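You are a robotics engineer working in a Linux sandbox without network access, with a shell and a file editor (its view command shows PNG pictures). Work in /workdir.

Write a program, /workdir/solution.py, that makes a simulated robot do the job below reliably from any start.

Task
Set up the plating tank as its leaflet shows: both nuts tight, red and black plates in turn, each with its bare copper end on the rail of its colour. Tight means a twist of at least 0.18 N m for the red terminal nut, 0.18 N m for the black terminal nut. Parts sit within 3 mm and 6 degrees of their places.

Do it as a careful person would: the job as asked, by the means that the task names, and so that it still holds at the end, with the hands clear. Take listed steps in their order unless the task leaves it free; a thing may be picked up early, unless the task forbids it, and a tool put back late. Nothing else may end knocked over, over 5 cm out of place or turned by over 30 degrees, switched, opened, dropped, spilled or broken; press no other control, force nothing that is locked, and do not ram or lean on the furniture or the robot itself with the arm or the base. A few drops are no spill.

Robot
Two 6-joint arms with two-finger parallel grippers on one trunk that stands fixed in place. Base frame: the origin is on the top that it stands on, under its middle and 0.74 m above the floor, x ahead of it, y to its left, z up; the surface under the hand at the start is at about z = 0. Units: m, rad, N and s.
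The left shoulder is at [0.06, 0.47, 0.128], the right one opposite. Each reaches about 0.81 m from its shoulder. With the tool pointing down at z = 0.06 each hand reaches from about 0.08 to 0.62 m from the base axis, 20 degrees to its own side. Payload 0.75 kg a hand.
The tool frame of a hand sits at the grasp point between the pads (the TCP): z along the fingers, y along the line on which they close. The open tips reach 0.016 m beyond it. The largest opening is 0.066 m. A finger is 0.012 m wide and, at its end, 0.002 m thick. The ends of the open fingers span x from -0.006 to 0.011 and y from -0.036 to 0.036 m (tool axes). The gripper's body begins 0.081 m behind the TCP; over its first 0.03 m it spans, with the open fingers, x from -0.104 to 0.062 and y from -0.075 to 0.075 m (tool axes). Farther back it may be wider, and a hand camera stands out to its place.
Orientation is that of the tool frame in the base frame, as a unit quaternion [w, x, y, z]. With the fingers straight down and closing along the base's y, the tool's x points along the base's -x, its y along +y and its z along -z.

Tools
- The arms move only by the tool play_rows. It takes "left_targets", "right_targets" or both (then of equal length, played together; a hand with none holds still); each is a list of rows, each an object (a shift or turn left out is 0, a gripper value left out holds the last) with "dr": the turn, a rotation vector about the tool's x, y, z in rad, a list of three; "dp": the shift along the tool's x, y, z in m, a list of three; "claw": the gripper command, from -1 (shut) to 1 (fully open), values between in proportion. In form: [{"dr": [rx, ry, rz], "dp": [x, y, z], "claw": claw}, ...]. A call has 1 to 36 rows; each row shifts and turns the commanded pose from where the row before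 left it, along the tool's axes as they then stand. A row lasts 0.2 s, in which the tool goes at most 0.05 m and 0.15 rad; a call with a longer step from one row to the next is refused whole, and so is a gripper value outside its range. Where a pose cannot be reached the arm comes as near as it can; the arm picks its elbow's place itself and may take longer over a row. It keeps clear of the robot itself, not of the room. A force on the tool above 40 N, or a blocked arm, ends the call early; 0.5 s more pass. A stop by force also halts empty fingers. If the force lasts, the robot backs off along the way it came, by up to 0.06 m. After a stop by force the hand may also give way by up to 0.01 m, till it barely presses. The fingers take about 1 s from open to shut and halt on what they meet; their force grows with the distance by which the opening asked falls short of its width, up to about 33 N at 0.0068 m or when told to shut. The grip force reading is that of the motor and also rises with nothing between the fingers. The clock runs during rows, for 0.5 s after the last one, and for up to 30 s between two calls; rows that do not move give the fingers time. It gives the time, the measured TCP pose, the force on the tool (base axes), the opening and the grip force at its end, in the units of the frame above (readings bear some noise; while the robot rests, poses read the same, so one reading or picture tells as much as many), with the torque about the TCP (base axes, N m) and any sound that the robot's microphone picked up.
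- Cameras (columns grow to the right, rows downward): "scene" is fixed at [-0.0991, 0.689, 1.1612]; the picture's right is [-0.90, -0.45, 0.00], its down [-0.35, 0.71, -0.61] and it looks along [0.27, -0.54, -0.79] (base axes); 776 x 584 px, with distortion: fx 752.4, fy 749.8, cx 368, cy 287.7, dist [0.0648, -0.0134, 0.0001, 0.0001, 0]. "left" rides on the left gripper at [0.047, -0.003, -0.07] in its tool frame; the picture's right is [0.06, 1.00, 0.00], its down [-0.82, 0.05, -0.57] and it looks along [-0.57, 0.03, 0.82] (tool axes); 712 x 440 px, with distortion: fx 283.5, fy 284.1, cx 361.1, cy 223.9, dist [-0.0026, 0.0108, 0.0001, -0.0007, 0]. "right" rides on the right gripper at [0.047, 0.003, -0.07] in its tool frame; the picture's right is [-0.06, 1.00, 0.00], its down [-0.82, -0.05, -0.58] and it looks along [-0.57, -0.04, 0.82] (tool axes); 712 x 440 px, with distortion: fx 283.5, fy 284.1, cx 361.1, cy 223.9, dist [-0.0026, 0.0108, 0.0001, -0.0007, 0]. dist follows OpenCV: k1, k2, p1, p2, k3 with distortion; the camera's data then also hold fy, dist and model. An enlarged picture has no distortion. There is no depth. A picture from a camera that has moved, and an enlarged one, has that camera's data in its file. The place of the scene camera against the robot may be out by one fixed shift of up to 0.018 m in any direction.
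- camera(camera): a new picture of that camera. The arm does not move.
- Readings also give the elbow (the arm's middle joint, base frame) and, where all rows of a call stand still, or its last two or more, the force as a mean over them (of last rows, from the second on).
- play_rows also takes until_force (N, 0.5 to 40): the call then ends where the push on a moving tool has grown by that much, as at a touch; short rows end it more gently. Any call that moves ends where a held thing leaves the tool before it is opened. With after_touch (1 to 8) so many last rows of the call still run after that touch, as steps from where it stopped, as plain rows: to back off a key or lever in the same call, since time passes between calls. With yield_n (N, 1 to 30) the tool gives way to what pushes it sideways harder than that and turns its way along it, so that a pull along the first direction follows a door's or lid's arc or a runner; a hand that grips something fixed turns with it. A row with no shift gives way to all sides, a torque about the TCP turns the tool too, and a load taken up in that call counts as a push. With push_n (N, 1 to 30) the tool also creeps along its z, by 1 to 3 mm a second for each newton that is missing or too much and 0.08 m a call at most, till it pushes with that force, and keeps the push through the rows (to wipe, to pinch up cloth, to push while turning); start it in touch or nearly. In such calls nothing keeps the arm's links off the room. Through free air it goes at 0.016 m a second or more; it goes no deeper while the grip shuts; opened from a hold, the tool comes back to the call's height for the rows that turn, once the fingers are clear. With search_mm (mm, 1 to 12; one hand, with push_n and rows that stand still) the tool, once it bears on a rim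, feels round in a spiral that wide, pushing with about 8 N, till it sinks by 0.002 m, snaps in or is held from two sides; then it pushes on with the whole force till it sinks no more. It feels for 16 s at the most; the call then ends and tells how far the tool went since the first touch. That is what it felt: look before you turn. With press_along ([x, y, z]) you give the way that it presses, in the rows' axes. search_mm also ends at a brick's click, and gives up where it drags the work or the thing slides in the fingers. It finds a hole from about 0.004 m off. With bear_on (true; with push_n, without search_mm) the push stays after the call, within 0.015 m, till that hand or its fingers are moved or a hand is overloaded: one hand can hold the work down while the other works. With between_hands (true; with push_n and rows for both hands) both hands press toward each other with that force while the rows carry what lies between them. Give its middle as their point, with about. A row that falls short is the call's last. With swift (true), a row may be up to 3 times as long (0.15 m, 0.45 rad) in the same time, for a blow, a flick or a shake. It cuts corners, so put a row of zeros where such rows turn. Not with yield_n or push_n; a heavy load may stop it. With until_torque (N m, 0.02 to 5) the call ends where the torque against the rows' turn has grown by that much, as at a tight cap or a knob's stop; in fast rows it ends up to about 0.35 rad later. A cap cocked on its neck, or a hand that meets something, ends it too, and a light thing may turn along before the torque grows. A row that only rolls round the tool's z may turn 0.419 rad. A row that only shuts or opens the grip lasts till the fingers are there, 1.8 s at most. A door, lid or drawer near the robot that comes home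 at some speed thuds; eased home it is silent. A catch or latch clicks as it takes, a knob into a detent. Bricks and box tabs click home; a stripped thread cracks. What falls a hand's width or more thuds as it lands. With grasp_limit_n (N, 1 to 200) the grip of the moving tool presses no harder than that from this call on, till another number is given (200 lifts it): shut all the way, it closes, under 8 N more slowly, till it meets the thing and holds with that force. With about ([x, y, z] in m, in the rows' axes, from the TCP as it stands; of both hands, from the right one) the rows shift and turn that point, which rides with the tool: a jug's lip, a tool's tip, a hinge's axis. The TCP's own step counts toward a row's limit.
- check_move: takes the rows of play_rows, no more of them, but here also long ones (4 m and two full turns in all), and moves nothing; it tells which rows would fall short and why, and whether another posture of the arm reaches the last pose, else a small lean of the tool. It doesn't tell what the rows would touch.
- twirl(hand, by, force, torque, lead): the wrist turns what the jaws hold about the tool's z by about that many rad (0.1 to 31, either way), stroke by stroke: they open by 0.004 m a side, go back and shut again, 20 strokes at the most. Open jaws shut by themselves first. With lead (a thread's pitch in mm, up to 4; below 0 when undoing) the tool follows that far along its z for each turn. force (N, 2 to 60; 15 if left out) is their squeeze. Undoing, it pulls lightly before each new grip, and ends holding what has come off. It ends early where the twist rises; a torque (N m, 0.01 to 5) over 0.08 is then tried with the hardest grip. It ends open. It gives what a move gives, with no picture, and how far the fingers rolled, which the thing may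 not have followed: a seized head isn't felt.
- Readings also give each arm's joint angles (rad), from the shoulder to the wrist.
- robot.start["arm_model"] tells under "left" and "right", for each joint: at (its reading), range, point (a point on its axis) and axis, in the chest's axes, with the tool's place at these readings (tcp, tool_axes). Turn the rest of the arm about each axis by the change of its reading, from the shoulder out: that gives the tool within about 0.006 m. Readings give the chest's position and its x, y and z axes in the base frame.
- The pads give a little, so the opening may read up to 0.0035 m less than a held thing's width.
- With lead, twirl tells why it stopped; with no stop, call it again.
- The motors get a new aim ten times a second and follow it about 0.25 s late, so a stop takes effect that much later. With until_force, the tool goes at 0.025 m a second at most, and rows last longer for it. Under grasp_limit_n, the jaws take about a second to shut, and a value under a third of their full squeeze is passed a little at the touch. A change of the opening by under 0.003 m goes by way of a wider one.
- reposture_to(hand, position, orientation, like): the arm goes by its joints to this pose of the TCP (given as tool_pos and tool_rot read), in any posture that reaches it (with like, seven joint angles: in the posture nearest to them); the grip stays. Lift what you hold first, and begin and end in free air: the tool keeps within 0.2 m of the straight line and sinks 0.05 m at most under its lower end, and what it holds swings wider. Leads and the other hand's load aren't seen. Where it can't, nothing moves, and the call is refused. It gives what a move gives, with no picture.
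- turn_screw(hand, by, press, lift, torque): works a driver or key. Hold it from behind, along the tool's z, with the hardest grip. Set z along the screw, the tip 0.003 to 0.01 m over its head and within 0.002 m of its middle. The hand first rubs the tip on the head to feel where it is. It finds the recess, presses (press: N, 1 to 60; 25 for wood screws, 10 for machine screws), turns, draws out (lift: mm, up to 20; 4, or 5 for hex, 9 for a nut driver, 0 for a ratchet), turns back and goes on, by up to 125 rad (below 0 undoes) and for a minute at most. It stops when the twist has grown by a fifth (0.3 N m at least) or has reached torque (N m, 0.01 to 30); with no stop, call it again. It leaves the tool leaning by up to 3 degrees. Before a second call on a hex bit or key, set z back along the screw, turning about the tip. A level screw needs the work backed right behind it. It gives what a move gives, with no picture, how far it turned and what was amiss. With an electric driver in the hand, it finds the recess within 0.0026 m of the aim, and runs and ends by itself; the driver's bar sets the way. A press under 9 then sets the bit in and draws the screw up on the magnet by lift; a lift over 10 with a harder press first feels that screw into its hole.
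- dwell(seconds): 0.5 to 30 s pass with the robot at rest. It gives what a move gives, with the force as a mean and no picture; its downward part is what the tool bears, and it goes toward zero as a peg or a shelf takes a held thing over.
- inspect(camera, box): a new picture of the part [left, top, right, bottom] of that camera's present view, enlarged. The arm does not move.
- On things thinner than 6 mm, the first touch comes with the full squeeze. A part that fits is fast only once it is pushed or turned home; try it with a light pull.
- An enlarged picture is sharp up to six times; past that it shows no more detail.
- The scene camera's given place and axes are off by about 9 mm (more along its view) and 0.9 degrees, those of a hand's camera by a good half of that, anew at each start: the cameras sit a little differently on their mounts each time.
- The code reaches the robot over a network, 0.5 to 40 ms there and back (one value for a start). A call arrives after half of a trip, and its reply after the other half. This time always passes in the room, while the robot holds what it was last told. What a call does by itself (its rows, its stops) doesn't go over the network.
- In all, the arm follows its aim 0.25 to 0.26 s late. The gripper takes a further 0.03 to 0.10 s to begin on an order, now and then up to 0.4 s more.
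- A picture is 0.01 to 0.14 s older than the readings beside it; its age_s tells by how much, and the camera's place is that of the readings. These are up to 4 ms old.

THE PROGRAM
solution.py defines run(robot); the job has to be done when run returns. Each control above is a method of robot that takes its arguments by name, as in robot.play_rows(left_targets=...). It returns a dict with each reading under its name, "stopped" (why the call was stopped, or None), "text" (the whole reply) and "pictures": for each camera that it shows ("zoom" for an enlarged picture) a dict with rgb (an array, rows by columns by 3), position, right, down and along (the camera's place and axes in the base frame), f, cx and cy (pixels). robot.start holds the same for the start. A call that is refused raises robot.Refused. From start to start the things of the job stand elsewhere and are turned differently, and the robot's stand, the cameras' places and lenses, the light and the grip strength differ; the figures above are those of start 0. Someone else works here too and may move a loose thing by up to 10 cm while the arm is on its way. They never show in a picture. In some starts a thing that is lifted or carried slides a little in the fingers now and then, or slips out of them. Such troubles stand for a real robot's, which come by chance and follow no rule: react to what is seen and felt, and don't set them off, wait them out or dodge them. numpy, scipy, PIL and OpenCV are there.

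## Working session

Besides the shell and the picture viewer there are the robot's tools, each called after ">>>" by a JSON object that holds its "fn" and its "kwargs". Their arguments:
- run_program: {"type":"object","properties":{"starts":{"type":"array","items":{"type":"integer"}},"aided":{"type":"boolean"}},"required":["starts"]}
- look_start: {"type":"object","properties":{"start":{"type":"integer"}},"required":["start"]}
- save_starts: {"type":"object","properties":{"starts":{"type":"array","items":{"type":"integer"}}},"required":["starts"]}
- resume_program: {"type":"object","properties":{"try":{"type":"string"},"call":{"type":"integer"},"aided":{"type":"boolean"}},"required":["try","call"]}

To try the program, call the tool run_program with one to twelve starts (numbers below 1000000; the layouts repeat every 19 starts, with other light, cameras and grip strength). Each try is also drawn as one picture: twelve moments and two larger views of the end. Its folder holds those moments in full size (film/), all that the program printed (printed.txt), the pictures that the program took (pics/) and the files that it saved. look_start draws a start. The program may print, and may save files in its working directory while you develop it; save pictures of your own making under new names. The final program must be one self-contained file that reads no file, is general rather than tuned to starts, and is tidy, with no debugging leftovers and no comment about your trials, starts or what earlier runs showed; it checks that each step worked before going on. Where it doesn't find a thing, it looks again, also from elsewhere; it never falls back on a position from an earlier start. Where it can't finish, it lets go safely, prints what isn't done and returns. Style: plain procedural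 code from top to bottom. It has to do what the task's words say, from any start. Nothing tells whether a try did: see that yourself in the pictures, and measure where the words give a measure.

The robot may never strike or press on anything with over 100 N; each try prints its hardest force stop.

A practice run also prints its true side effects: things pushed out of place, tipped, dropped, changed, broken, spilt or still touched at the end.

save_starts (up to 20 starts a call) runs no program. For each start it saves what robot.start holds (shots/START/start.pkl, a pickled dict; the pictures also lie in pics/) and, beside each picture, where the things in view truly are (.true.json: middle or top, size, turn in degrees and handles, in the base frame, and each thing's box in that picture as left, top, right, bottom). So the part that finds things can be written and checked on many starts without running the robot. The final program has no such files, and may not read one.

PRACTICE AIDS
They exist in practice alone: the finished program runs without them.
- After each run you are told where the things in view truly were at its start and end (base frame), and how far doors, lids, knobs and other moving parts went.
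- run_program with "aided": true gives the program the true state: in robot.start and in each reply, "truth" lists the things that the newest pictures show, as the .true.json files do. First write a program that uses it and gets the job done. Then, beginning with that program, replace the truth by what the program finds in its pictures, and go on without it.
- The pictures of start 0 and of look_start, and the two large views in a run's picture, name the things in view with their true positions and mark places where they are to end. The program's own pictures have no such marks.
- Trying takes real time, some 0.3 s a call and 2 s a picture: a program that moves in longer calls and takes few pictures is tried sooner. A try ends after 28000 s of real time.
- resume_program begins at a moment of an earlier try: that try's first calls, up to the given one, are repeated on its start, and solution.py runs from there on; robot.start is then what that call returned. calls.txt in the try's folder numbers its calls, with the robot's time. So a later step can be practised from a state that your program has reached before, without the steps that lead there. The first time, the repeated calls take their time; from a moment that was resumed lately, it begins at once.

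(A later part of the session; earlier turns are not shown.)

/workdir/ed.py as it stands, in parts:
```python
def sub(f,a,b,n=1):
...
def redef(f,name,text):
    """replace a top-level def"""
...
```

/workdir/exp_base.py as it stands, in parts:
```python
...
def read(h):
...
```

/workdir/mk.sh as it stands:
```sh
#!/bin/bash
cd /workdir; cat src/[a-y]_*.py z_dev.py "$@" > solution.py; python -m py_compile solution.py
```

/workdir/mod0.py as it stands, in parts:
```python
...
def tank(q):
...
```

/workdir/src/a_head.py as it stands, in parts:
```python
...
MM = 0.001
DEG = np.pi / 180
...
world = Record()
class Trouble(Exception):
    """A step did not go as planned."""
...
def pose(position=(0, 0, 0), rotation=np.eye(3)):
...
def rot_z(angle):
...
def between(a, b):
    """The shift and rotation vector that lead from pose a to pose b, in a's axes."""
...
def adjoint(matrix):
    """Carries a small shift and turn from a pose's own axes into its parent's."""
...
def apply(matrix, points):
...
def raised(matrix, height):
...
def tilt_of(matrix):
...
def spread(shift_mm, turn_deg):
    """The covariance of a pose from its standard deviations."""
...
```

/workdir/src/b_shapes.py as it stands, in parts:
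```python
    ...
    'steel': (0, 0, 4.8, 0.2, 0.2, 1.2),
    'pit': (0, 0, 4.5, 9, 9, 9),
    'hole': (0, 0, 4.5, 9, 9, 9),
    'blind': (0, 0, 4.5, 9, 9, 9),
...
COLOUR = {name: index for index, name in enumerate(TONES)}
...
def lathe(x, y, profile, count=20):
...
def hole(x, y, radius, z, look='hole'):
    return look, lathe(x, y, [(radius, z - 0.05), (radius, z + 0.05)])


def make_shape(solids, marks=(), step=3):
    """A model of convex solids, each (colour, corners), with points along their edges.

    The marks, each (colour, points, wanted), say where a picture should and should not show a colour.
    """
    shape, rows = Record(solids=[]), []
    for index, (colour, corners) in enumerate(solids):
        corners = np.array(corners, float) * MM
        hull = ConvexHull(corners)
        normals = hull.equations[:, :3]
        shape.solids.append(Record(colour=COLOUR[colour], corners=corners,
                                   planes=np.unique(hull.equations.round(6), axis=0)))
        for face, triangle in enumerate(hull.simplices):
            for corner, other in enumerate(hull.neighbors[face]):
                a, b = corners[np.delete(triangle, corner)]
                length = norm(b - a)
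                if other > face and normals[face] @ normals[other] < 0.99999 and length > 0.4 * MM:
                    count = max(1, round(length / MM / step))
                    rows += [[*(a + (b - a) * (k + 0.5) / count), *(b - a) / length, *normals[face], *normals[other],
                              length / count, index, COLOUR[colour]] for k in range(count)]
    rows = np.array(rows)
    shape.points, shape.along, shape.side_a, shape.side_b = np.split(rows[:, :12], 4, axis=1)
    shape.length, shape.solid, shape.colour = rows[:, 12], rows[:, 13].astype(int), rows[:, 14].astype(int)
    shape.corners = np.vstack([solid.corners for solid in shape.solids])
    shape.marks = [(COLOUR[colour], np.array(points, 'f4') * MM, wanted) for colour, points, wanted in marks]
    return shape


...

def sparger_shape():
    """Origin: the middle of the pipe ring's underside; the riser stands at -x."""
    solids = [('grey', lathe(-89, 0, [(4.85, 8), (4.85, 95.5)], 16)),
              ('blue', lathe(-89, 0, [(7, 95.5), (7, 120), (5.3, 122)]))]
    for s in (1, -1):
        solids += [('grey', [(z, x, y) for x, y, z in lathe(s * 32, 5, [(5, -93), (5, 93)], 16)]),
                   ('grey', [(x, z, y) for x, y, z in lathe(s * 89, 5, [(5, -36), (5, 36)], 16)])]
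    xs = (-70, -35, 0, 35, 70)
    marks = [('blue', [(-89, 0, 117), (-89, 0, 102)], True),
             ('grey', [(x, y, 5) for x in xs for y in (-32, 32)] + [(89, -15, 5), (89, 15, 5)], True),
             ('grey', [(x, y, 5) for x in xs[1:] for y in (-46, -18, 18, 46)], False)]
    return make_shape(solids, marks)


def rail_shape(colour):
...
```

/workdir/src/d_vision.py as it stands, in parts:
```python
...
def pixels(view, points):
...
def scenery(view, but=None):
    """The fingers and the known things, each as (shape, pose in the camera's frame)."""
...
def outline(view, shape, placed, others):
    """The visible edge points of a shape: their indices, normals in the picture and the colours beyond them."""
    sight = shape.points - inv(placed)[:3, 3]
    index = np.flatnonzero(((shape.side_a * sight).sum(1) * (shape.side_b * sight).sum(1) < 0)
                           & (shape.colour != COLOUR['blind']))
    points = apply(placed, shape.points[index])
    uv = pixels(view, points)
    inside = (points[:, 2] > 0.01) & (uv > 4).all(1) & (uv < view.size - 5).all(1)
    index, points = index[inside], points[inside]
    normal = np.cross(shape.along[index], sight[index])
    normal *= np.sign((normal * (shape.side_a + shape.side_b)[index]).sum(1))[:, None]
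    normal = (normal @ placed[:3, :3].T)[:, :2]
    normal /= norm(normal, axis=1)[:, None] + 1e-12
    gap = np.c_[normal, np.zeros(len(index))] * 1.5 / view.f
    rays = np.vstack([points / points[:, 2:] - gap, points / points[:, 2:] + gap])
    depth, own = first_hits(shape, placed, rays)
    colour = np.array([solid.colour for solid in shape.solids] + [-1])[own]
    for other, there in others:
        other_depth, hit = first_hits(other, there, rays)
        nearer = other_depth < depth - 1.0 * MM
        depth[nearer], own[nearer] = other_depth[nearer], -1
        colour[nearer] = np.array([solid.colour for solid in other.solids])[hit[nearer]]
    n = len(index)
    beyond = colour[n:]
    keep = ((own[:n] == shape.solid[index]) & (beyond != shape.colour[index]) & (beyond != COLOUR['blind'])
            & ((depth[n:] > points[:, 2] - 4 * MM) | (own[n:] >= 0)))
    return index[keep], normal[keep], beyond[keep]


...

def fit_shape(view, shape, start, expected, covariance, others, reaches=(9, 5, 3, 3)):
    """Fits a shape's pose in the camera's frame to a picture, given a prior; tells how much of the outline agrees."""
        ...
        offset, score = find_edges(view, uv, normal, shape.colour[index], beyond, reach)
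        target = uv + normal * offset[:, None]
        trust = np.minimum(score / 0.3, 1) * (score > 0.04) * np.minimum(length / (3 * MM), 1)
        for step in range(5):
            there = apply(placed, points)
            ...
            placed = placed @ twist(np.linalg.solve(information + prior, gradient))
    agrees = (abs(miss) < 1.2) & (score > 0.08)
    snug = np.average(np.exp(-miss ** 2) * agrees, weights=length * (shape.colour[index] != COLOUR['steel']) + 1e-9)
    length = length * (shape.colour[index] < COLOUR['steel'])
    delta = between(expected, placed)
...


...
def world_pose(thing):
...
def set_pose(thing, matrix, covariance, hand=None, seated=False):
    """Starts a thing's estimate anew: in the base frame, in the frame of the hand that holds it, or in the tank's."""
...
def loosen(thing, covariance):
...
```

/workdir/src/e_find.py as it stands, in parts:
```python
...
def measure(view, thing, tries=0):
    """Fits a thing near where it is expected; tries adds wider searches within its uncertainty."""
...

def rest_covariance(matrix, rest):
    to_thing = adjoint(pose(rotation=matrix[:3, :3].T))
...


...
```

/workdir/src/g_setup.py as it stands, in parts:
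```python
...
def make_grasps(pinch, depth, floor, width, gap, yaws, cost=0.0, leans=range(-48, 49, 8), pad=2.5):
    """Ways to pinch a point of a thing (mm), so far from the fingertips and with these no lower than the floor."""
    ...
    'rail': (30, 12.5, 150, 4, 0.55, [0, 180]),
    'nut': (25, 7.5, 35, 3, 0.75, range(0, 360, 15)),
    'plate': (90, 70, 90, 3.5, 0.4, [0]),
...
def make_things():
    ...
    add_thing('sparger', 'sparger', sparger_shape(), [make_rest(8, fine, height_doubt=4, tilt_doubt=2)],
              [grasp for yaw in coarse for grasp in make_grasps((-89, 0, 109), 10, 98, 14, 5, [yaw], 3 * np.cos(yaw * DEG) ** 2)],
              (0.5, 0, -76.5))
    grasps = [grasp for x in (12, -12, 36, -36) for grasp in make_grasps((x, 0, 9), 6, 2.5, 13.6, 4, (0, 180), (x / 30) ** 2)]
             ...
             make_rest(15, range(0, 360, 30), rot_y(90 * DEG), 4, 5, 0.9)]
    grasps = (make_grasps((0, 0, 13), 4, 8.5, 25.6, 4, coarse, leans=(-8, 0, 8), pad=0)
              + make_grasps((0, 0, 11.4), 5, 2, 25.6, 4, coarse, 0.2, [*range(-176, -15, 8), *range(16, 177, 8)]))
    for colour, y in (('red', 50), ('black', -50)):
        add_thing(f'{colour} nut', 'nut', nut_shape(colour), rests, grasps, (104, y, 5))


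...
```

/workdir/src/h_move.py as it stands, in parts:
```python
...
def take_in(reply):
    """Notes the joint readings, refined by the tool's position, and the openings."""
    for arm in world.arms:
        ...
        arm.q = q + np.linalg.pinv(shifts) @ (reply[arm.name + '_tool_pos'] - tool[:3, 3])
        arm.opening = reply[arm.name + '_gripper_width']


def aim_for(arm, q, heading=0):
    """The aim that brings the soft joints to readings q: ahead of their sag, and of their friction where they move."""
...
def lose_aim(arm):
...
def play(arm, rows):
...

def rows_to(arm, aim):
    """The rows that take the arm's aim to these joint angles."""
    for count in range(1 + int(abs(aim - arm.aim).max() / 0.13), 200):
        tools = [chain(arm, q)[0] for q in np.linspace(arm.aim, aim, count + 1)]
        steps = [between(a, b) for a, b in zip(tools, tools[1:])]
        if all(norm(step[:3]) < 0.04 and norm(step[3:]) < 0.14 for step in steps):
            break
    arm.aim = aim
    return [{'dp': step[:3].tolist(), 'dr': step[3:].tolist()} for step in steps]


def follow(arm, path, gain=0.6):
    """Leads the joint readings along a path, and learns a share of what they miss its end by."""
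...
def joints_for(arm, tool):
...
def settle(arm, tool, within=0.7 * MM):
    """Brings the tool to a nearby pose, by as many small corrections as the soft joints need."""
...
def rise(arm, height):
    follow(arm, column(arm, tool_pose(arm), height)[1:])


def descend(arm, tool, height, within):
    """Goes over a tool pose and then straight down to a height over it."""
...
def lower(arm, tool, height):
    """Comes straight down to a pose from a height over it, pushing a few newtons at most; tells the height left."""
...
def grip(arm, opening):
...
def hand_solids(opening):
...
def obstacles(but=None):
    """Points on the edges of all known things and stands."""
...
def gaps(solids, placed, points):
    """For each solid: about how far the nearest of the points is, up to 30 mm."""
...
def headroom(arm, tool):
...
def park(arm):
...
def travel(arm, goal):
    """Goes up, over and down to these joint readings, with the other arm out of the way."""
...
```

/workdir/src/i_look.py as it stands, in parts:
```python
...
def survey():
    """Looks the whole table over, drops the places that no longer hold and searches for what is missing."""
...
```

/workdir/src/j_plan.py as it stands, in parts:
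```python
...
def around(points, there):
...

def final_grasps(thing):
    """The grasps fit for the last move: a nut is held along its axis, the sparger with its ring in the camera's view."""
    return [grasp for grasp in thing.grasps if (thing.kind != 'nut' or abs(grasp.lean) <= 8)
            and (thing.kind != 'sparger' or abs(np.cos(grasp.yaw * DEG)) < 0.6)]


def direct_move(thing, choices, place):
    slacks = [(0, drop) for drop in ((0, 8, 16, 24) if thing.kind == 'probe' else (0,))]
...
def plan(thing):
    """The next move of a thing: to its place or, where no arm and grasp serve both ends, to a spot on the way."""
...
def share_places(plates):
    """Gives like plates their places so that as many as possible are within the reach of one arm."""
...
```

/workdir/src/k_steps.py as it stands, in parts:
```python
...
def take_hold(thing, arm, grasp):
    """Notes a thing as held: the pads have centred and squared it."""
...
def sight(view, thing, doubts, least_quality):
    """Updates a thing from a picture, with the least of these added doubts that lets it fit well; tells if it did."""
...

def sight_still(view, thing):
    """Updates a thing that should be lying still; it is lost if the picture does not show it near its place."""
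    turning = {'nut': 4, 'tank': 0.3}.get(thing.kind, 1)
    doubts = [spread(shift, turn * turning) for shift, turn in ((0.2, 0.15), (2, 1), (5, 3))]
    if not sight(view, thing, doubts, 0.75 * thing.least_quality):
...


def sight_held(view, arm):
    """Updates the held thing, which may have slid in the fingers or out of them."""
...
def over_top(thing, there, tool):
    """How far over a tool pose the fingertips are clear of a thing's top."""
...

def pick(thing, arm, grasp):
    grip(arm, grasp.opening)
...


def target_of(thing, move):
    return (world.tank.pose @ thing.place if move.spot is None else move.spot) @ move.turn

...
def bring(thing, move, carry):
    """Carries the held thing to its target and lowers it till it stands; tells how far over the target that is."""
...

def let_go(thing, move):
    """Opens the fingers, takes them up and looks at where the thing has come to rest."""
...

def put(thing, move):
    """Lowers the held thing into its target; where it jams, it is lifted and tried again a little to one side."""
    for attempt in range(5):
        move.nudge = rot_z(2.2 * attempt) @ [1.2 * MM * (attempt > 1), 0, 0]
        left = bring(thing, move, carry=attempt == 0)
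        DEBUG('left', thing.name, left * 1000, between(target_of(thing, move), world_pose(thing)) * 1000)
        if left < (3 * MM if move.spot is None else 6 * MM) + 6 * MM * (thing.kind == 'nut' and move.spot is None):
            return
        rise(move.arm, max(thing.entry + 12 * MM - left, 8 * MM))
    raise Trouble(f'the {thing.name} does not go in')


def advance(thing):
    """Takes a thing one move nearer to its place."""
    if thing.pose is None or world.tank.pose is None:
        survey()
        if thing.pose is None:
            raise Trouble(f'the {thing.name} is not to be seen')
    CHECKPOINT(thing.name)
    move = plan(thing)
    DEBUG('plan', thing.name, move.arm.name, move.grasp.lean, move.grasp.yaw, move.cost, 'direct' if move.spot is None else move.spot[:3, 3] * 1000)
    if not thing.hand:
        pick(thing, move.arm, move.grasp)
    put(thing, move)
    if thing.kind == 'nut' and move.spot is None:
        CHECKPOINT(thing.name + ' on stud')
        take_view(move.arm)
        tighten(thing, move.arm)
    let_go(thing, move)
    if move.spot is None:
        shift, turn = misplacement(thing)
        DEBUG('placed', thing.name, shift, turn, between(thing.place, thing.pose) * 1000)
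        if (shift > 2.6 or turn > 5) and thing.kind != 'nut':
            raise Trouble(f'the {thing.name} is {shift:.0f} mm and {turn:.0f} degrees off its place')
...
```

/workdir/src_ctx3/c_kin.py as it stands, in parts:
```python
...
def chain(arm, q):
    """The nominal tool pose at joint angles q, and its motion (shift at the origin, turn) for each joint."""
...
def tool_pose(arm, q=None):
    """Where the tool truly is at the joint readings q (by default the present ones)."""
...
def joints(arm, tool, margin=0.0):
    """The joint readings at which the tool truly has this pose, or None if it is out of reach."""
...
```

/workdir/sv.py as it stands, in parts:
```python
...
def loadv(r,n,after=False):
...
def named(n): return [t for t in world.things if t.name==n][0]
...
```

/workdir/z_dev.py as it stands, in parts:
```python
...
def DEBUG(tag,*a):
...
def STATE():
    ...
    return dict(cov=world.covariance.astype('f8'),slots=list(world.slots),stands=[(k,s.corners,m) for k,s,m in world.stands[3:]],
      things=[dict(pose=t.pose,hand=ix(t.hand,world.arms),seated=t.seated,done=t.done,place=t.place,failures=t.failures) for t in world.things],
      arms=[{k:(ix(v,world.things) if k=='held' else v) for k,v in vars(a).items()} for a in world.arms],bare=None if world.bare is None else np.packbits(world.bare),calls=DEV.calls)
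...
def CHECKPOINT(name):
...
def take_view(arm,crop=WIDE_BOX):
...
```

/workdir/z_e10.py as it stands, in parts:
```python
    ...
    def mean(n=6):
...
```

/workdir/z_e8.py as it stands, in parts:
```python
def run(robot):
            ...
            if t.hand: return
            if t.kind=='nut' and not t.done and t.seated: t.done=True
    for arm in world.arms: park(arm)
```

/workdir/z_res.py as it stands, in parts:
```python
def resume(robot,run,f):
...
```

```bash
cd /workdir && export OMP_NUM_THREADS=1 OPENBLAS_NUM_THREADS=1; python - <<'E'
from ed import *
sub('b',"return look, lathe(x, y, [(radius, z - 0.05), (radius, z + 0.05)])","return look, lathe(x, y, [(radius, z - 0.05), (radius, z + 0.05)], 20 if radius > 2 else 6)")
sub('b',"""lathe(s * 89, 5, [(5, -36), (5, 36)], 16)])]
""","""lathe(s * 89, 5, [(5, -36), (5, 36)], 16)])]
        solids += [hole(x, s * 32, 1.2, 10, 'pit') for x in range(-72, 73, 16)]
""")
sub('g',"(0.5, 0, -76.5))","(0, 0, -79.5))")
sub('d',"""        colour[nearer] = np.array([solid.colour for solid in other.solids])[hit[nearer]]
""","""        colours = np.array([COLOUR['blind'] if other is view.fingers else solid.colour for solid in other.solids])
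        colour[nearer] = colours[hit[nearer]]
""")
sub('d',"agrees = (abs(miss) < 1.2) & (score > 0.08)","agrees = (abs(miss) < np.maximum(1.2, 0.55 * MM * view.f / there[:, 2])) & (score > 0.08)")
E
python t23.py 017_start0:14:sparger 017_start1:22:sparger 017_start1:23:sparger 017_start1:33:sparger 017_start1:29:sparger "017_start0:45:red nut"
```

```text
(no output)
```

View /workdir/v/a.png

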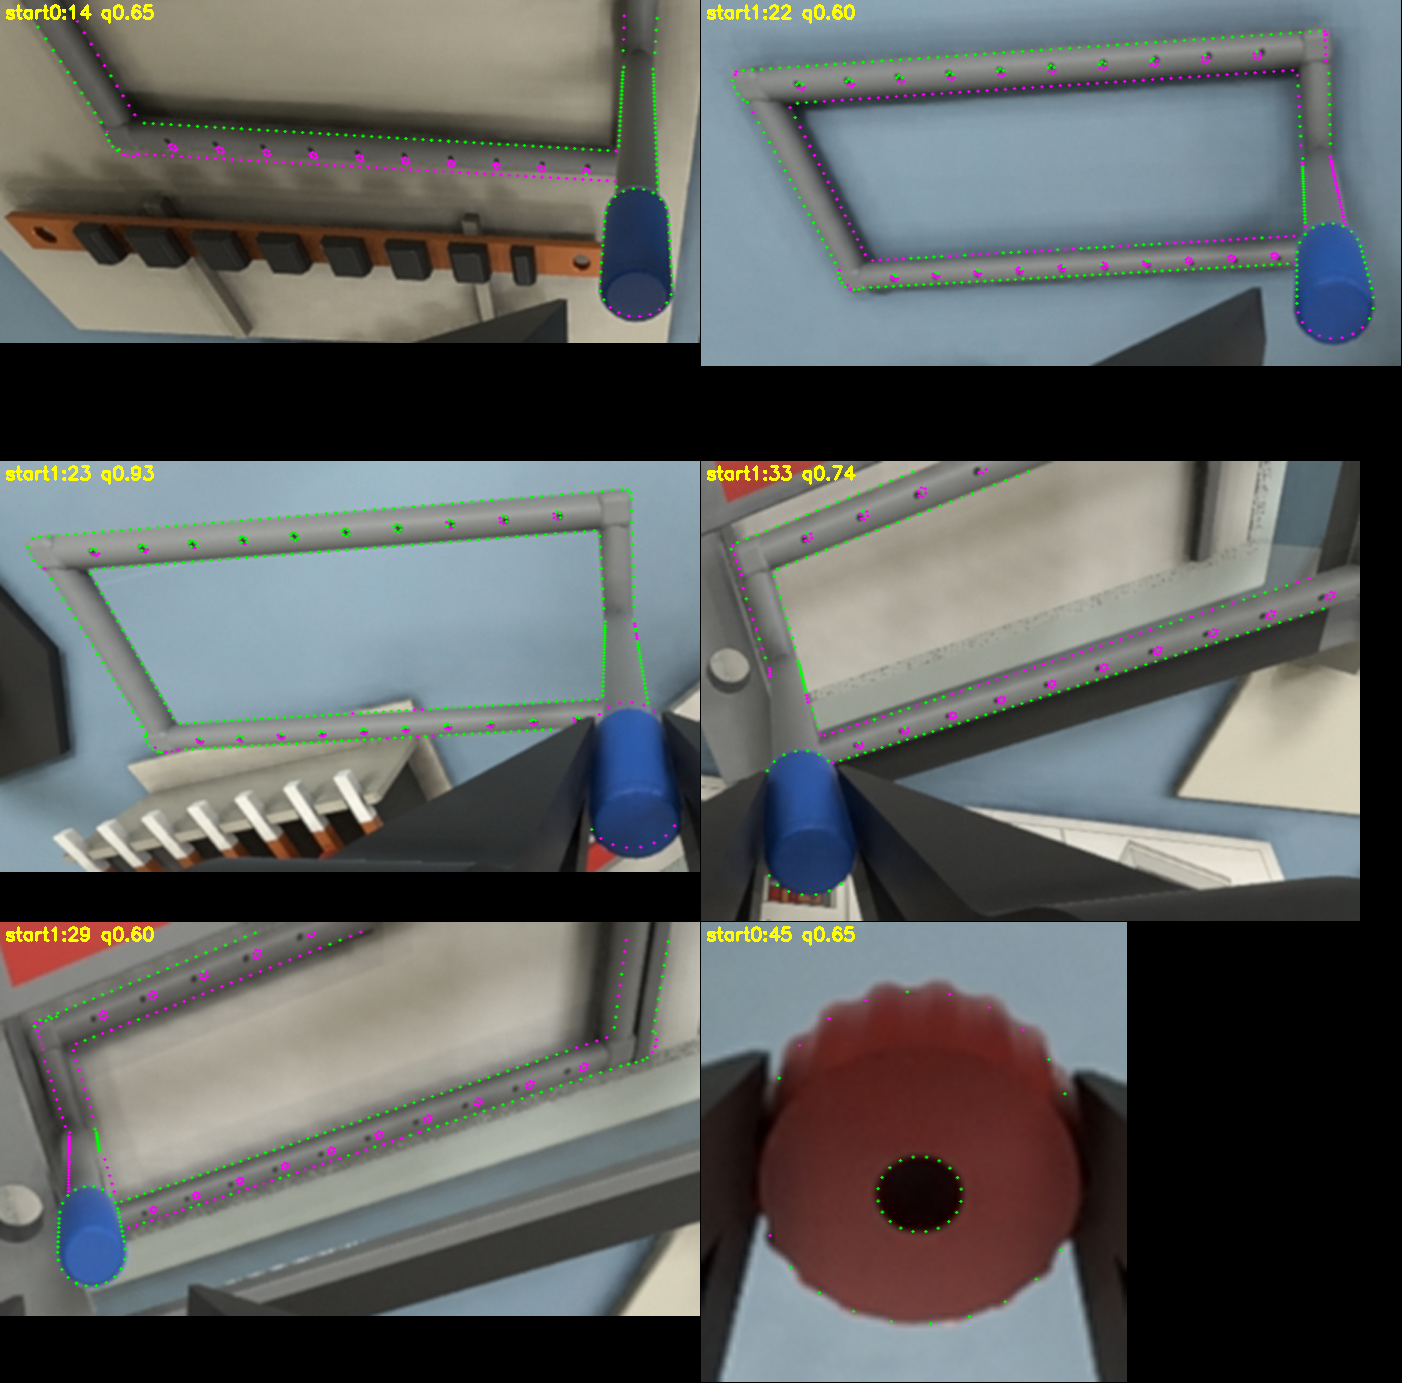

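```bash
cd /workdir && export OMP_NUM_THREADS=1 OPENBLAS_NUM_THREADS=1; python - <<'E'
from ed import *
sub('b',"hole(x, s * 32, 1.2, 10, 'pit')","hole(x, s * 32, 1.2, 10, 'dot')")
sub('b',"""    'pit': (0, 0, 4.5, 9, 9, 9),
""","""    'dot': (0, 0, 4.5, 9, 9, 9),
    'pit': (0, 0, 4.5, 9, 9, 9),
""")
sub('b',"""    shape.corners = np.vstack([solid.corners for solid in shape.solids])
""","""    shape.corners = np.vstack([solid.corners for solid in shape.solids])
    shape.middles = np.array([solid.corners.mean(0) for solid in shape.solids])[shape.solid]
""")
sub('d',"def fit_shape(",'''def find_dots(view, uv, reach):
    """For each of these places: the way to the likeliest small dark spot, and that spot's score."""
    if 'dots' not in view.maps:
        down, right = np.gradient(cv2.GaussianBlur(np.log(view.image.sum(2) + 24), (0, 0), 1.0))
        (yy, xy), xx = np.gradient(down), np.gradient(right, axis=1)
        view.maps['dots'] = np.maximum(xx + yy - np.hypot(xx - yy, 2 * xy), 0)
    ways = np.mgrid[-reach:reach + 0.1:0.5, -reach:reach + 0.1:0.5].reshape(2, -1).T
    found = cv2.remap(view.maps['dots'], (uv[:, None] + ways).astype('f4'), None, cv2.INTER_CUBIC)
    found *= np.exp(-0.7 * (ways ** 2).sum(1) / reach ** 2)
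    top = found.max(1, keepdims=True)
    weights = np.maximum(found - 0.6 * top, 1e-9) * (norm(ways - ways[found.argmax(1), None], axis=2) < 2)
    return weights @ ways / weights.sum(1, keepdims=True), 6 * top[:, 0]


def fit_shape(''')
sub('d',"""        target = uv + normal * offset[:, None]
        trust = np.minimum(score / 0.3, 1) * (score > 0.04) * np.minimum(length / (3 * MM), 1)
""","""        dots = shape.colour[index] == COLOUR['dot']
        if dots.any():
            ways, score[dots] = find_dots(view, pixels(view, apply(placed, shape.middles[index[dots]])), reach)
            offset[dots] = (ways * normal[dots]).sum(1)
        target = uv + normal * offset[:, None]
        trust = np.minimum(score / 0.3, 1) * (score > 0.04) * np.minimum(length / (3 * MM), 1) * (1 + 7 * dots)
""")
sub('d',"length = length * (shape.colour[index] < COLOUR['steel'])","length = length * ((shape.colour[index] < COLOUR['steel']) + 4 * dots * agrees)")
E
python t23.py 017_start0:14:sparger 017_start1:22:sparger 017_start1:23:sparger 017_start1:33:sparger 017_start1:29:sparger 017_start0:21:sparger
```

```text
(no output)
```

View /workdir/v/a.png

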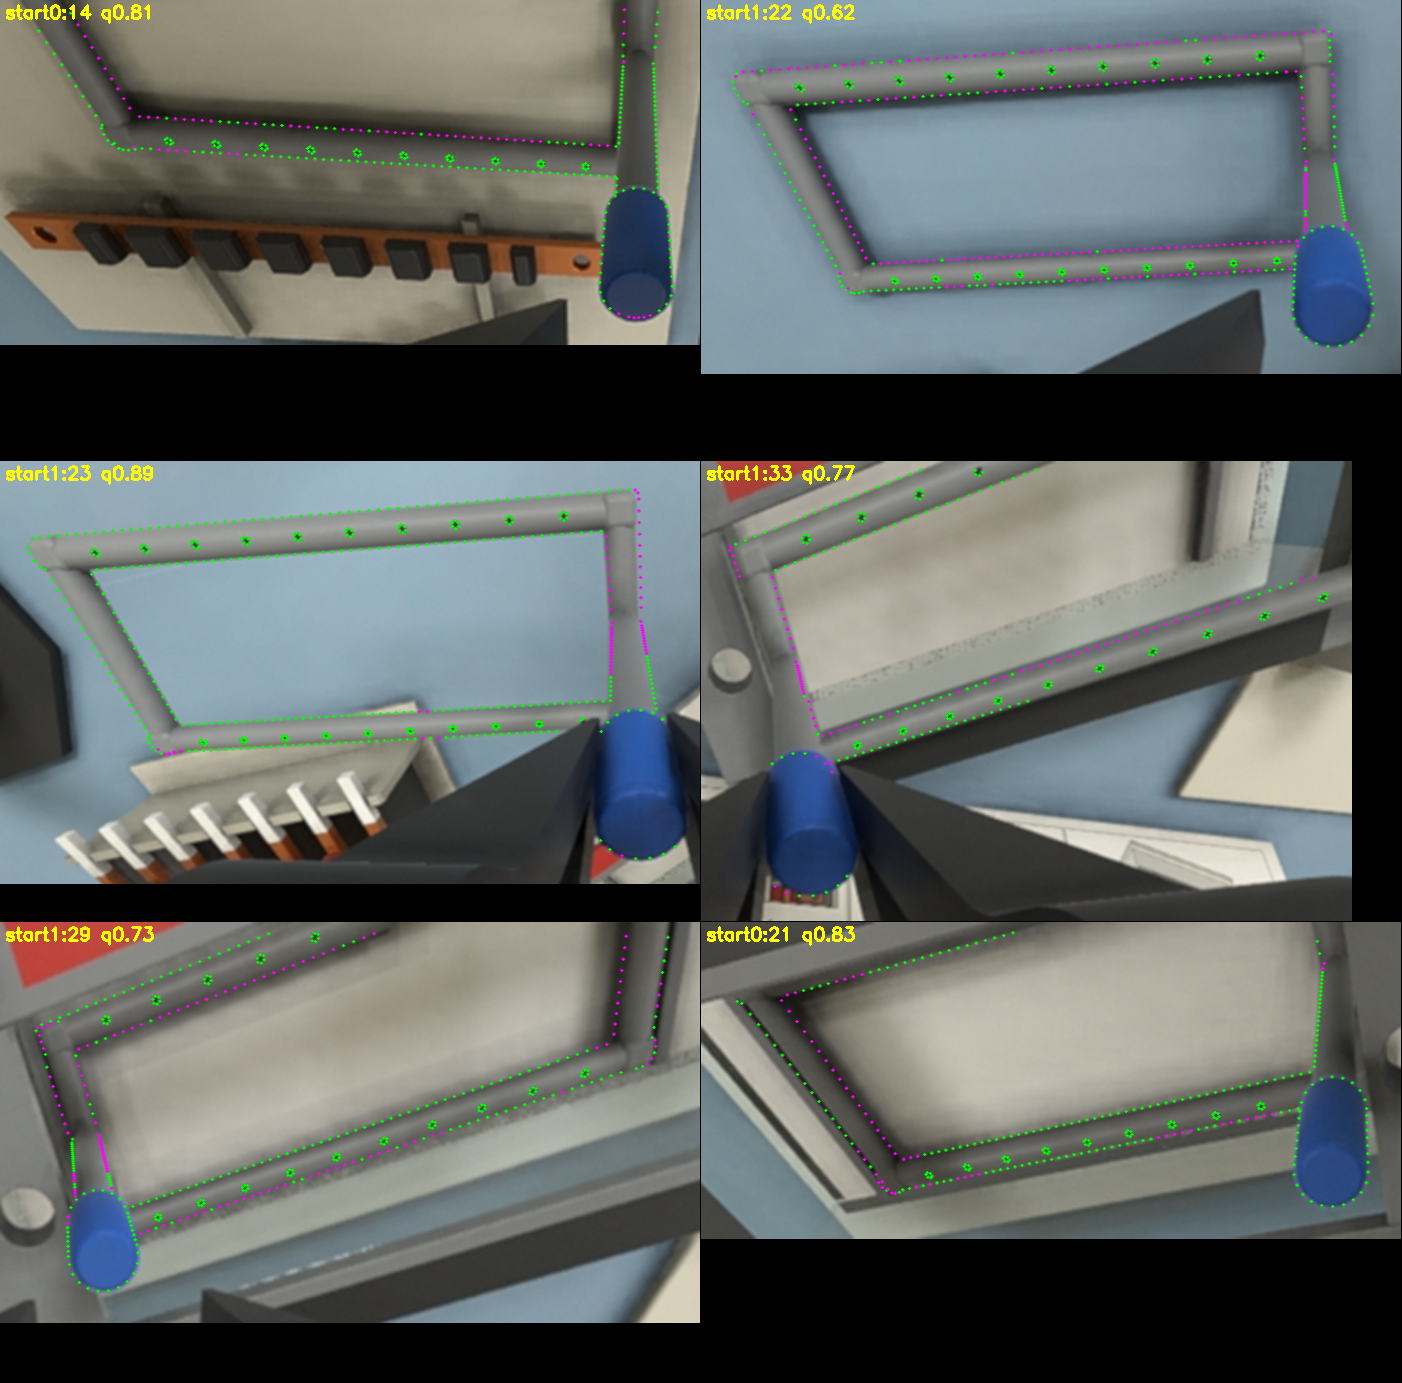

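```bash
cd /workdir && export OMP_NUM_THREADS=1 OPENBLAS_NUM_THREADS=1; cat > t25.py <<'E'
from sv import *
V=[]
for r,ns in (('017_start1',(15,16,17,23,24,31,32,12,13)),('017_start5',(15,16,22,12,14)),('017_start0',(16,23,24))):
    for n in ns:
        v=loadv('runs/'+r,n); t=named('sparger'); loosen(t,spread(3,2)); f=measure(v,t,tries=3); v.arm=Record(**vars(v.arm)); V.append((v,f.placed,scenery(v,t)))
P=dict(pitch=16,x0=0,dz=10,L=89,W=32,r=5,re=5,rr=4.85,rc=7,zc=95.5,zt=122,xr=89,rt=5.3)
def mk(p):
    p=Record(**p)
    solids = [('grey', lathe(-p.xr, 0, [(p.rr, 8), (p.rr, p.zc)], 16)),('blue', lathe(-p.xr, 0, [(p.rc, p.zc), (p.rc, p.zt-2), (p.rt, p.zt)]))]
    for s in (1, -1):
        solids += [('grey', [(z, x, y) for x, y, z in lathe(s * p.W, 5, [(p.r, -p.L-4), (p.r, p.L+4)], 16)]),
                   ('grey', [(x, z, y) for x, y, z in lathe(s * p.L, 5, [(p.re, -36), (p.re, 36)], 16)])]
        solids += [hole(p.x0+k*p.pitch, s * p.W, 1.2, max(p.dz,5+p.r), 'dot') for k in np.arange(-4.5,5)]
    return make_shape(solids)
def score(p):
    sh=mk(p); F=[fit_shape(v,sh,M,M,spread(3,2),o,(3,3,3)) for v,M,o in V]
    return np.mean([f.snug for f in F]),np.mean([f.quality for f in F])
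best=score(P); print(best)
for rnd in range(2):
  for k,d in (('pitch',.1),('x0',.3),('r',.2),('re',.2),('W',.3),('rr',.2),('rc',.2),('zc',.7),('zt',.7),('xr',.4),('dz',.3),('rt',.4)):
    for sg in (1,-1):
        while True:
            Q=dict(P); Q[k]=round(Q[k]+sg*d,2); s=score(Q)
            if s[0]>best[0]+.001: P,best=Q,s
            else: break
  print(P,best,flush=True)
E
time python t25.py
```

```text
(np.float64(0.7368326449058216), np.float64(0.8930022672237827))
{'pitch': 16.2, 'x0': -0.3, 'dz': 10, 'L': 89, 'W': 32.3, 'r': 5, 're': 4.8, 'rr': 4.85, 'rc': 7, 'zc': 96.2, 'zt': 123.4, 'xr': 89.4, 'rt': 5.7} (np.float64(0.8356503237432639), np.float64(0.9438802114073778))
{'pitch': 16.2, 'x0': -0.3, 'dz': 10, 'L': 89, 'W': 32.3, 'r': 5, 're': 5.0, 'rr': 5.05, 'rc': 7, 'zc': 96.2, 'zt': 123.4, 'xr': 89.4, 'rt': 5.7} (np.float64(0.8441922624620587), np.float64(0.9505149608715655))
real	0m37.880s
user	0m37.210s
sys	0m0.489s
```

```bash
cd /workdir && export OMP_NUM_THREADS=1 OPENBLAS_NUM_THREADS=1; python - <<'E'
from ed import *
redef('b','sparger_shape','''
def sparger_shape():
    """Origin: the middle of the pipe ring's underside; the riser stands at -x."""
    solids = [('grey', lathe(-88, 0, [(5, 8), (5, 95.2)], 16)), ('blue', lathe(-88, 0, [(7, 95.2), (7, 120), (5.6, 122)]))]
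    for s in (1, -1):
        solids += [('grey', [(z, x, y) for x, y, z in lathe(s * 32, 5, [(5, -92), (5, 92)], 16)]),
                   ('grey', [(x, z, y) for x, y, z in lathe(s * 88, 5, [(5, -36), (5, 36)], 16)])]
        solids += [hole(x, s * 32, 1.2, 10, 'dot') for x in range(-72, 73, 16)]
    xs = (-70, -35, 0, 35, 70)
    marks = [('blue', [(-88, 0, 117), (-88, 0, 102)], True),
             ('grey', [(x, y, 5) for x in xs for y in (-32, 32)] + [(88, -15, 5), (88, 15, 5)], True),
             ('grey', [(x, y, 5) for x in xs[1:] for y in (-46, -18, 18, 46)], False)]
    return make_shape(solids, marks)
''')
sub('g','make_grasps((-89, 0, 109)','make_grasps((-88, 0, 109)')
redef('e','rest_covariance','''
def upright_doubt(matrix, shift_mm, turn_deg):
    """The covariance of a pose from its standard deviations along and about the axes of its parent frame."""
    to_thing = adjoint(pose(rotation=matrix[:3, :3].T))
    return to_thing @ spread(shift_mm, turn_deg) @ to_thing.T


def rest_covariance(matrix, rest):
    return upright_doubt(matrix, [15, 15, rest.height_doubt], [rest.tilt_doubt, rest.tilt_doubt, 8])
''')
redef('k','sight_still','''
def sight_still(view, thing, touched=False):
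    """Updates a thing that should be lying still; it is lost if the picture does not show it near its place."""
    scale = np.array([1, 1, 1 if touched else 0.25])
    turning = {'nut': 4, 'tank': 0.5}.get(thing.kind, 1) * scale[[2, 2, 0]]
    doubts = [upright_doubt(thing.pose, shift * scale, turn * turning) for shift, turn in ((0.2, 0.15), (2, 1), (5, 3))]
    if not sight(view, thing, doubts, 0.75 * thing.least_quality):
        thing.pose = None
        raise Trouble(f'the {thing.name} is not where it was')
''')
sub('k',"    sight_still(view, thing)\n\n\ndef misplacement","    sight_still(view, thing, touched=True)\n\n\ndef misplacement")
E
sed -i 's/^P=dict.*/P=dict(pitch=16,x0=0,dz=10,L=88,W=32,r=5,re=5,rr=5,rc=7,zc=95.2,zt=122,xr=88,rt=5.6)/; s/range(2):/range(1):/' t25.py; python t25.py; sed -n 1,30p t11.py
```

```text
(np.float64(0.8570071508659213), np.float64(0.95048834321573))
{'pitch': 16, 'x0': 0, 'dz': 10, 'L': 88, 'W': 32, 'r': 5, 're': 5, 'rr': 5, 'rc': 7, 'zc': 95.2, 'zt': 122, 'xr': 88, 'rt': 5.6} (np.float64(0.8570071508659213), np.float64(0.95048834321573))
from off import *
import off
for a in sys.argv[2:]: VERB.add(a)
for s in eval(sys.argv[1]):
    V=load_survey(s) if s<19 else load_new(f'runs/012_start{s-19}'); T=truth(s); t0=time.time(); out=[]
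    for arm in world.arms: calibrate_eye([v for v in V if v.arm is arm and v.f>400])
    find_things(V,world.things)
    def show(t):
        if t.kind=='leaflet': return 'leaf:'+(str(t.pose[:2,3].round(2)) if t.pose is not None else 'MISSING')
        e=terr(t,T)
        if e=='notruth': return ''
        if e!='MISSING' and np.abs(eval(e)).max()<22: return ('%s tilt%d'%(t.name,tilt_of(t.pose)/DEG) if tilt_of(t.pose)>.2 else '')
        return t.name+':'+e
    print(s,' '.join(filter(None,map(show,world.things))),'time %.1f'%(time.time()-t0),flush=True)
    pickle.dump(dict(things=[t.pose for t in world.things],stands=world.stands),open(f'survey/est{s}.pkl','wb'))
    sheet([cv2.resize(overlay(v),(534,330),interpolation=cv2.INTER_AREA) for v in V],f'v/s{s}.png',4 if s>18 else 3)
```

```bash
cd /workdir && export OMP_NUM_THREADS=1 OPENBLAS_NUM_THREADS=1; python - <<'E'
from ed import *
# motion
sub('h',"""        arm.opening = reply[arm.name + '_gripper_width']
""","""        arm.opening, arm.twist = reply[arm.name + '_gripper_width'], reply[arm.name + '_torque'][2]
""")
sub('h',"joint readings, refined by the tool's position, and the openings.","joint readings, refined by the tool's position, the openings and the torques about the vertical.")
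redef('h','rows_to','''
def rows_to(arm, aim):
    """The rows that take the arm's aim to these joint angles; a mere roll may go faster."""
    turn = 0.14 if (aim != arm.aim)[:5].any() else 0.36
    for count in range(1 + int(abs(aim - arm.aim).max() / turn), 200):
        tools = [chain(arm, q)[0] for q in np.linspace(arm.aim, aim, count + 1)]
        steps = [between(a, b).round(9) for a, b in zip(tools, tools[1:])]
        if all(norm(step[:3]) < 0.04 and norm(step[3:]) < turn for step in steps):
            break
    arm.aim = aim
    return [{'dp': step[:3].tolist(), 'dr': step[3:].tolist()} for step in steps]
''')
redef('h','follow','''
def follow(arm, path, gain=0.6, start=None):
    """Leads the joint readings along a path, and learns a share of what they miss its end by."""
    rows, wanted, heading = [], arm.q if start is None else start, np.zeros(6)
    for q in path:
        moves = abs(q - wanted) > [0.0008, 0.0015, 0.0015, 0.0015, 0.0015, 0.0015]
        heading, wanted = np.where(moves, np.sign(q - wanted), heading), np.where(moves, q, wanted)
        rows += rows_to(arm, aim_for(arm, wanted, heading))
    play(arm, rows + [{}] * (len(rows) > 2 or start is not None))
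    DEBUG('follow', arm.name, (arm.q - wanted) * 1000, heading, arm.bias * 1000)
    if abs(arm.q - wanted).max() > 0.1:
        lose_aim(arm)
        raise Trouble(f'the {arm.name} arm did not get where it was sent')
    arm.bias = arm.bias + gain * (wanted - arm.q)
''')
redef('h','column','''
def column(arm, tool, height, start=None):
    """The joint readings from a tool pose straight up by a height, or as far as the arm reaches."""
    path = [joints_for(arm, tool) if start is None else start]
    path += [joints(arm, raised(tool, h), -0.04) for h in np.linspace(0, height, 2 + int(height / 0.01))[1:]]
    return path[:[q is None for q in path + [None]].index(True)]
''')
sub('h',"follow(arm, column(arm, tool_pose(arm), height)[1:])","follow(arm, column(arm, tool_pose(arm), height, arm.q))")
# setup
sub('g',"""    grasps = (make_grasps((0, 0, 13), 4, 8.5, 25.6, 4, coarse, leans=(-8, 0, 8), pad=0)
              + make_grasps((0, 0, 11.4), 5, 2, 25.6, 4, coarse, 0.2, [*range(-176, -15, 8), *range(16, 177, 8)]))
""","""    world.nut_grasps = (make_grasps((0, 0, 14), 4, 10, 25.6, 4, coarse, leans=[0], pad=0)
                        + make_grasps((0, 0, 14), 4, 9, 25.6, 4, coarse, 14, leans=[-15, 15]))
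    grasps = world.nut_grasps + make_grasps((0, 0, 11.4), 5, 2, 25.6, 4, coarse, 0.2, np.r_[-176:0:8, 8:177:8])
""")
sub('g',"rests, grasps, (104, y, 5))","rests, grasps, (104, y, 11)).idle = []")
sub('g',"'nut': (25, 7.5,","'nut': (25, 2,")
redef('j','final_grasps','''
def final_grasps(thing):
    """The grasps fit for the last move: a nut is held along its axis, the sparger with its ring in the camera's view."""
    if thing.kind == 'nut':
        return world.nut_grasps
    return [grasp for grasp in thing.grasps if thing.kind != 'sparger' or abs(np.cos(grasp.yaw * DEG)) < 0.6]
''')
s=open('src/k_steps.py').read()
i=s.index('def pick(')
open('src/k_steps.py','w').write(s[:i]+'''def pinch(thing, arm, grasp):
    """Brings the open fingers round a thing, looking at it on the way down, and shuts them on it."""
    grip(arm, grasp.opening)
    tool = world_pose(thing) @ grasp.tool
    clear = over_top(thing, world_pose(thing), tool)
    travel(arm, column(arm, tool, max(headroom(arm, tool), clear + 0.06))[-1])
    sight_still(take_view(arm), thing)
    for height in (clear + 0.03, clear):
        descend(arm, world_pose(thing) @ grasp.tool, height, 1.5 * MM)
        sight_still(take_view(arm), thing)
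    settle(arm, raised(world_pose(thing) @ grasp.tool, clear), 1 * MM)
    if lower(arm, world_pose(thing) @ grasp.tool, clear) > 3 * MM:
        raise Trouble(f'the fingers were held up over the {thing.name}')
    shut(thing, arm, grasp)


def shut(thing, arm, grasp):
    grip(arm, 0)
    DEBUG('gripped', thing.name, arm.opening * 1000, grasp.width * 1000, between(world_pose(thing) @ grasp.tool, tool_pose(arm)) * 1000, DEV.last[arm.name + '_finger_force'])
    if not -3.5 * MM < arm.opening - grasp.width < 1.5 * MM:
        raise Trouble(f'the fingers did not close on the {thing.name}')


def pick(thing, arm, grasp):
    pinch(thing, arm, grasp)
    thing.pose = thing.origin = world_pose(thing)
    if thing.kind == 'plate' and not thing.seated and tilt_of(thing.origin) < 10 * DEG:
        world.slots.append(thing.origin)
    take_hold(thing, arm, grasp)
    rise(arm, thing.lift)
    rise(arm, headroom(arm, tool_pose(arm)))
    sight_held(take_view(arm), arm)


'''+s[s.index('def target_of('):s.index('def let_go(')]+'''def put(thing, move):
    """Lowers the held thing into its target; where it jams, it is lifted and tried again a little to one side."""
    for attempt in range(5):
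        move.nudge = rot_z(2.2 * attempt) @ [1.2 * MM * (attempt > 1), 0, 0]
        left = bring(thing, move, carry=attempt == 0)
        DEBUG('left', thing.name, left * 1000, between(target_of(thing, move), world_pose(thing)) * 1000)
        if left < (2.5 * MM if move.spot is None else 6 * MM):
            return
        rise(move.arm, max(thing.entry + 12 * MM - left, 8 * MM))
    raise Trouble(f'the {thing.name} does not go in')


def note_put(thing, move):
    """Notes the held thing as standing where it has been put."""
    there, move.arm.held = raised(world_pose(thing), -move.drop), None
    if move.spot is None:
        set_pose(thing, inv(world.tank.pose) @ there, spread(1, 1.5), seated=True)
    else:
        set_pose(thing, move.spot @ move.turn if thing.kind != 'nut' else move.spot, spread(3, 4))


def let_go(thing, arm, grasp):
    """Opens the fingers, takes them up and looks at where the thing has come to rest."""
    grip(arm, grasp.opening)
    rise(arm, max(over_top(thing, world_pose(thing), tool_pose(arm)), 0) + 0.03)
    view = take_view(arm)
    rise(arm, headroom(arm, tool_pose(arm)))
    if thing.seated:
        sight_still(view, world.tank)
    sight_still(view, thing, touched=True)


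''')
open('src/l_nuts.py','w').write('''# ---------------------------------------------------------------- tightening

THREAD = 6 * MM
PITCH = 1 * MM
NOTCH = 4 * DEG
TIGHT = 0.18


def on_stud(thing):
    if thing.kind != 'nut' or thing.hand:
        return False
    off = inv(world.tank.pose @ thing.place) @ world_pose(thing)
    return norm(off[:2, 3]) < 3 * MM and abs(off[2, 3] + THREAD / 2) < THREAD and tilt_of(off) < 10 * DEG


def sweep(nut, arm, grasp, height):
    """The longest clockwise stroke that there is room for, at a height over the nut's place: its turns and joints."""
    there = raised(world.tank.pose @ nut.place, height)
    points, strokes = around(obstacles(nut), there), [[]]
    for angle in np.arange(0, -4 * np.pi, -NOTCH):
        turn = pose(rotation=rot_z(angle))
        tool = there @ turn @ grasp.tool
        q = joints(arm, tool, 0.15)
        free = q is not None and q[2] > 0.5 and gaps(hand_solids(grasp.opening)[4:], tool, points).min() > 12 * MM
        if not free or (strokes[-1] and abs(q - strokes[-1][-1][1]).max() > 0.3):
            strokes.append([])
        if free:
            strokes[-1].append((turn, q))
    longest = max(strokes, key=len)
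    if len(longest) < 8:
        raise Trouble(f'there is no room to turn the {nut.name}')
    turns, path = zip(*longest)
    return turns, np.array(path)


def roll(arm, path):
    """Follows a stroke; one that only rolls the hand needs no steps between its ends."""
    follow(arm, path[1:] if np.ptp(path[:, 4]) > 0.01 else [np.r_[path[0, :5], path[-1, 5]]], 0, path[0])


def turn_nut(nut, arm, grasp, path, careful):
    """One stroke with the gripped nut, in short steps once it resists; tells the steps made and the twists felt."""
    path, at, twists = path + arm.q - path[0], 0, []
    while at < len(path) - 1 and len(twists) < 7 and max(twists, default=0) < TIGHT + 0.12:
        if not twists:
            anchor = tool_pose(arm) @ inv(grasp.tool)
        part = path[at:at + (2 if careful else 11)]
        roll(arm, part)
        at += len(part) - 1
        felt = arm.twist - np.median(nut.idle or [arm.twist])
        careful = careful or felt > 0.08
        (twists if careful else nut.idle).append(felt if careful else arm.twist)
        drift = norm((tool_pose(arm) @ inv(grasp.tool) - anchor)[:2, 3])
        DEBUG('turn', at, arm.twist * 1000, felt * 1000, drift * 1000, arm.opening * 1000, (inv(world.tank.pose) @ tool_pose(arm))[:3, 3] * 1000)
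        if careful and drift > 1.8 * MM:
            break
    return at, twists


def tighten(nut, arm, grasp):
    """Turns a nut, gripped on its stud, down stroke by stroke till the wrist feels it tight."""
    turned, peaks, careful = 0, [], bool(nut.idle)
    path = sweep(nut, arm, grasp, 0)[1]
    while turned < 70 and len(peaks) < 8:
        at, twists = turn_nut(nut, arm, grasp, path, careful)
        turned, careful = turned + max(at * NOTCH, 0.5), max(twists, default=0) > 0.12
        if careful:
            peaks.append(np.mean(sorted(twists)[-2:]))
        grip(arm, grasp.opening)
        follow(arm, [path[at]])
        roll(arm, path[at::-1])
        nut.pose[2, 3] = max(nut.pose[2, 3] - at * NOTCH * PITCH / (2 * np.pi), nut.place[2, 3] - THREAD)
        view = take_view(arm)
        sight_still(view, world.tank)
        sight_still(view, nut, touched=True)
        height = np.clip(nut.pose[2, 3] - nut.place[2, 3], -THREAD, 0)
        DEBUG('stroke', nut.name, turned, height * 1000, nut.pose[:3, 3] * 1000, np.array(peaks) * 1000)
        if not on_stud(nut):
            raise Trouble(f'the {nut.name} is off its stud')
        if sum(peak > TIGHT + 0.04 for peak in peaks) > 1 or (len(peaks) > 5 and max(peaks) > TIGHT + 0.01):
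            if height > 2.5 * MM - THREAD:
                raise Trouble(f'the {nut.name} binds before it is down')
            return
        path = sweep(nut, arm, grasp, height)[1]
        settle(arm, tool_pose(arm, path[0]))
        shut(nut, arm, grasp)
    raise Trouble(f'the {nut.name} does not come tight')


''')
open('src/m_job.py','w').write('''# ---------------------------------------------------------------- the job

def misplacement(thing):
    """How far a seated thing is from its place: mm and degrees."""
    offs = [between(raised(thing.place, -THREAD * (thing.kind == 'nut')) @ turn, thing.pose) for turn in thing.turns]
    off = min(offs, key=lambda off: norm(off[3:]))
    middle = thing.shape.corners.mean(0)
    return norm(off[:3] + np.cross(off[3:], middle)) / MM, norm(off[3:5] if thing.round else off[3:]) / DEG


def advance(thing):
    """Takes a thing one move nearer to its place."""
    if thing.pose is None or world.tank.pose is None:
        survey()
        if thing.pose is None:
            raise Trouble(f'the {thing.name} is not to be seen')
    CHECKPOINT(thing.name)
    move = plan(thing)
    DEBUG('plan', thing.name, move.arm.name, move.grasp.lean, move.grasp.yaw, move.cost, 'direct' if move.spot is None else move.spot[:3, 3] * 1000)
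    screwing = thing.kind == 'nut' and move.spot is None
    if screwing:
        move.turn = sweep(thing, move.arm, move.grasp, 0)[0][0]
    if on_stud(thing):
        set_pose(thing, raised(thing.place, np.clip((inv(world.tank.pose @ thing.place) @ world_pose(thing))[2, 3], -THREAD, 0)) @ move.turn, spread(0.5, 1), seated=True)
        pinch(thing, move.arm, move.grasp)
    else:
        if not thing.hand:
            pick(thing, move.arm, move.grasp)
        put(thing, move)
        note_put(thing, move)
    if screwing:
        CHECKPOINT(thing.name + ' on stud')
        tighten(thing, move.arm, move.grasp)
    let_go(thing, move.arm, move.grasp)
    if move.spot is None:
        shift, turn = misplacement(thing)
        DEBUG('placed', thing.name, shift, turn, between(thing.place, thing.pose) * 1000)
        if shift > 2.6 or turn > 5:
            raise Trouble(f'the {thing.name} is {shift:.0f} mm and {turn:.0f} degrees off its place')
        thing.done = True


def back_off():
    """Takes both hands up out of the work; fingers that grip something standing open a little first."""
    for arm in world.arms:
        if headroom(arm, tool_pose(arm)) > 0.01:
            if not arm.held and arm.opening > 2 * MM:
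                grip(arm, arm.opening + 6 * MM)
            rise(arm, headroom(arm, tool_pose(arm)))


def install(thing):
    for attempt in range(5):
        try:
            advance(thing)
        except Trouble as trouble:
            print(f'Trying again: {trouble}.')
            DEBUG('TROUBLE', str(trouble))
            thing.failures += 1
            back_off()
        if thing.done or thing.failures > 2:
            return


''')
sub('z_dev.py',"failures=t.failures)","failures=t.failures,idle=list(getattr(t,'idle',[])))")
sub('z_e8.py',"            if t.kind=='nut' and not t.done and t.seated: t.done=True\n","")
E
cat > z_e11.py <<'E'
def rest_of_job(by):
    for g in [['sparger'],['red rail','black rail'],['red nut','black nut'],[f'red plate {k}' for k in (1,2,3,4)],[f'black plate {k}' for k in (1,2,3)],['heater','probe','thermometer']]:
        ts=[by[n] for n in g if not by[n].done]
        if ts and ts[0].kind=='plate': share_places(ts)
        for t in ts:
            install(t)
            if t.hand: return
    for arm in world.arms: park(arm)
def run(robot):
    by=resume(robot,'017_start5','c234')
    for n in ('red nut','black nut'): by[n].place[2,3]=0.011
    rest_of_job(by)
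E
./mk.sh z_res.py z_e11.py
```

```text
(no output)
```

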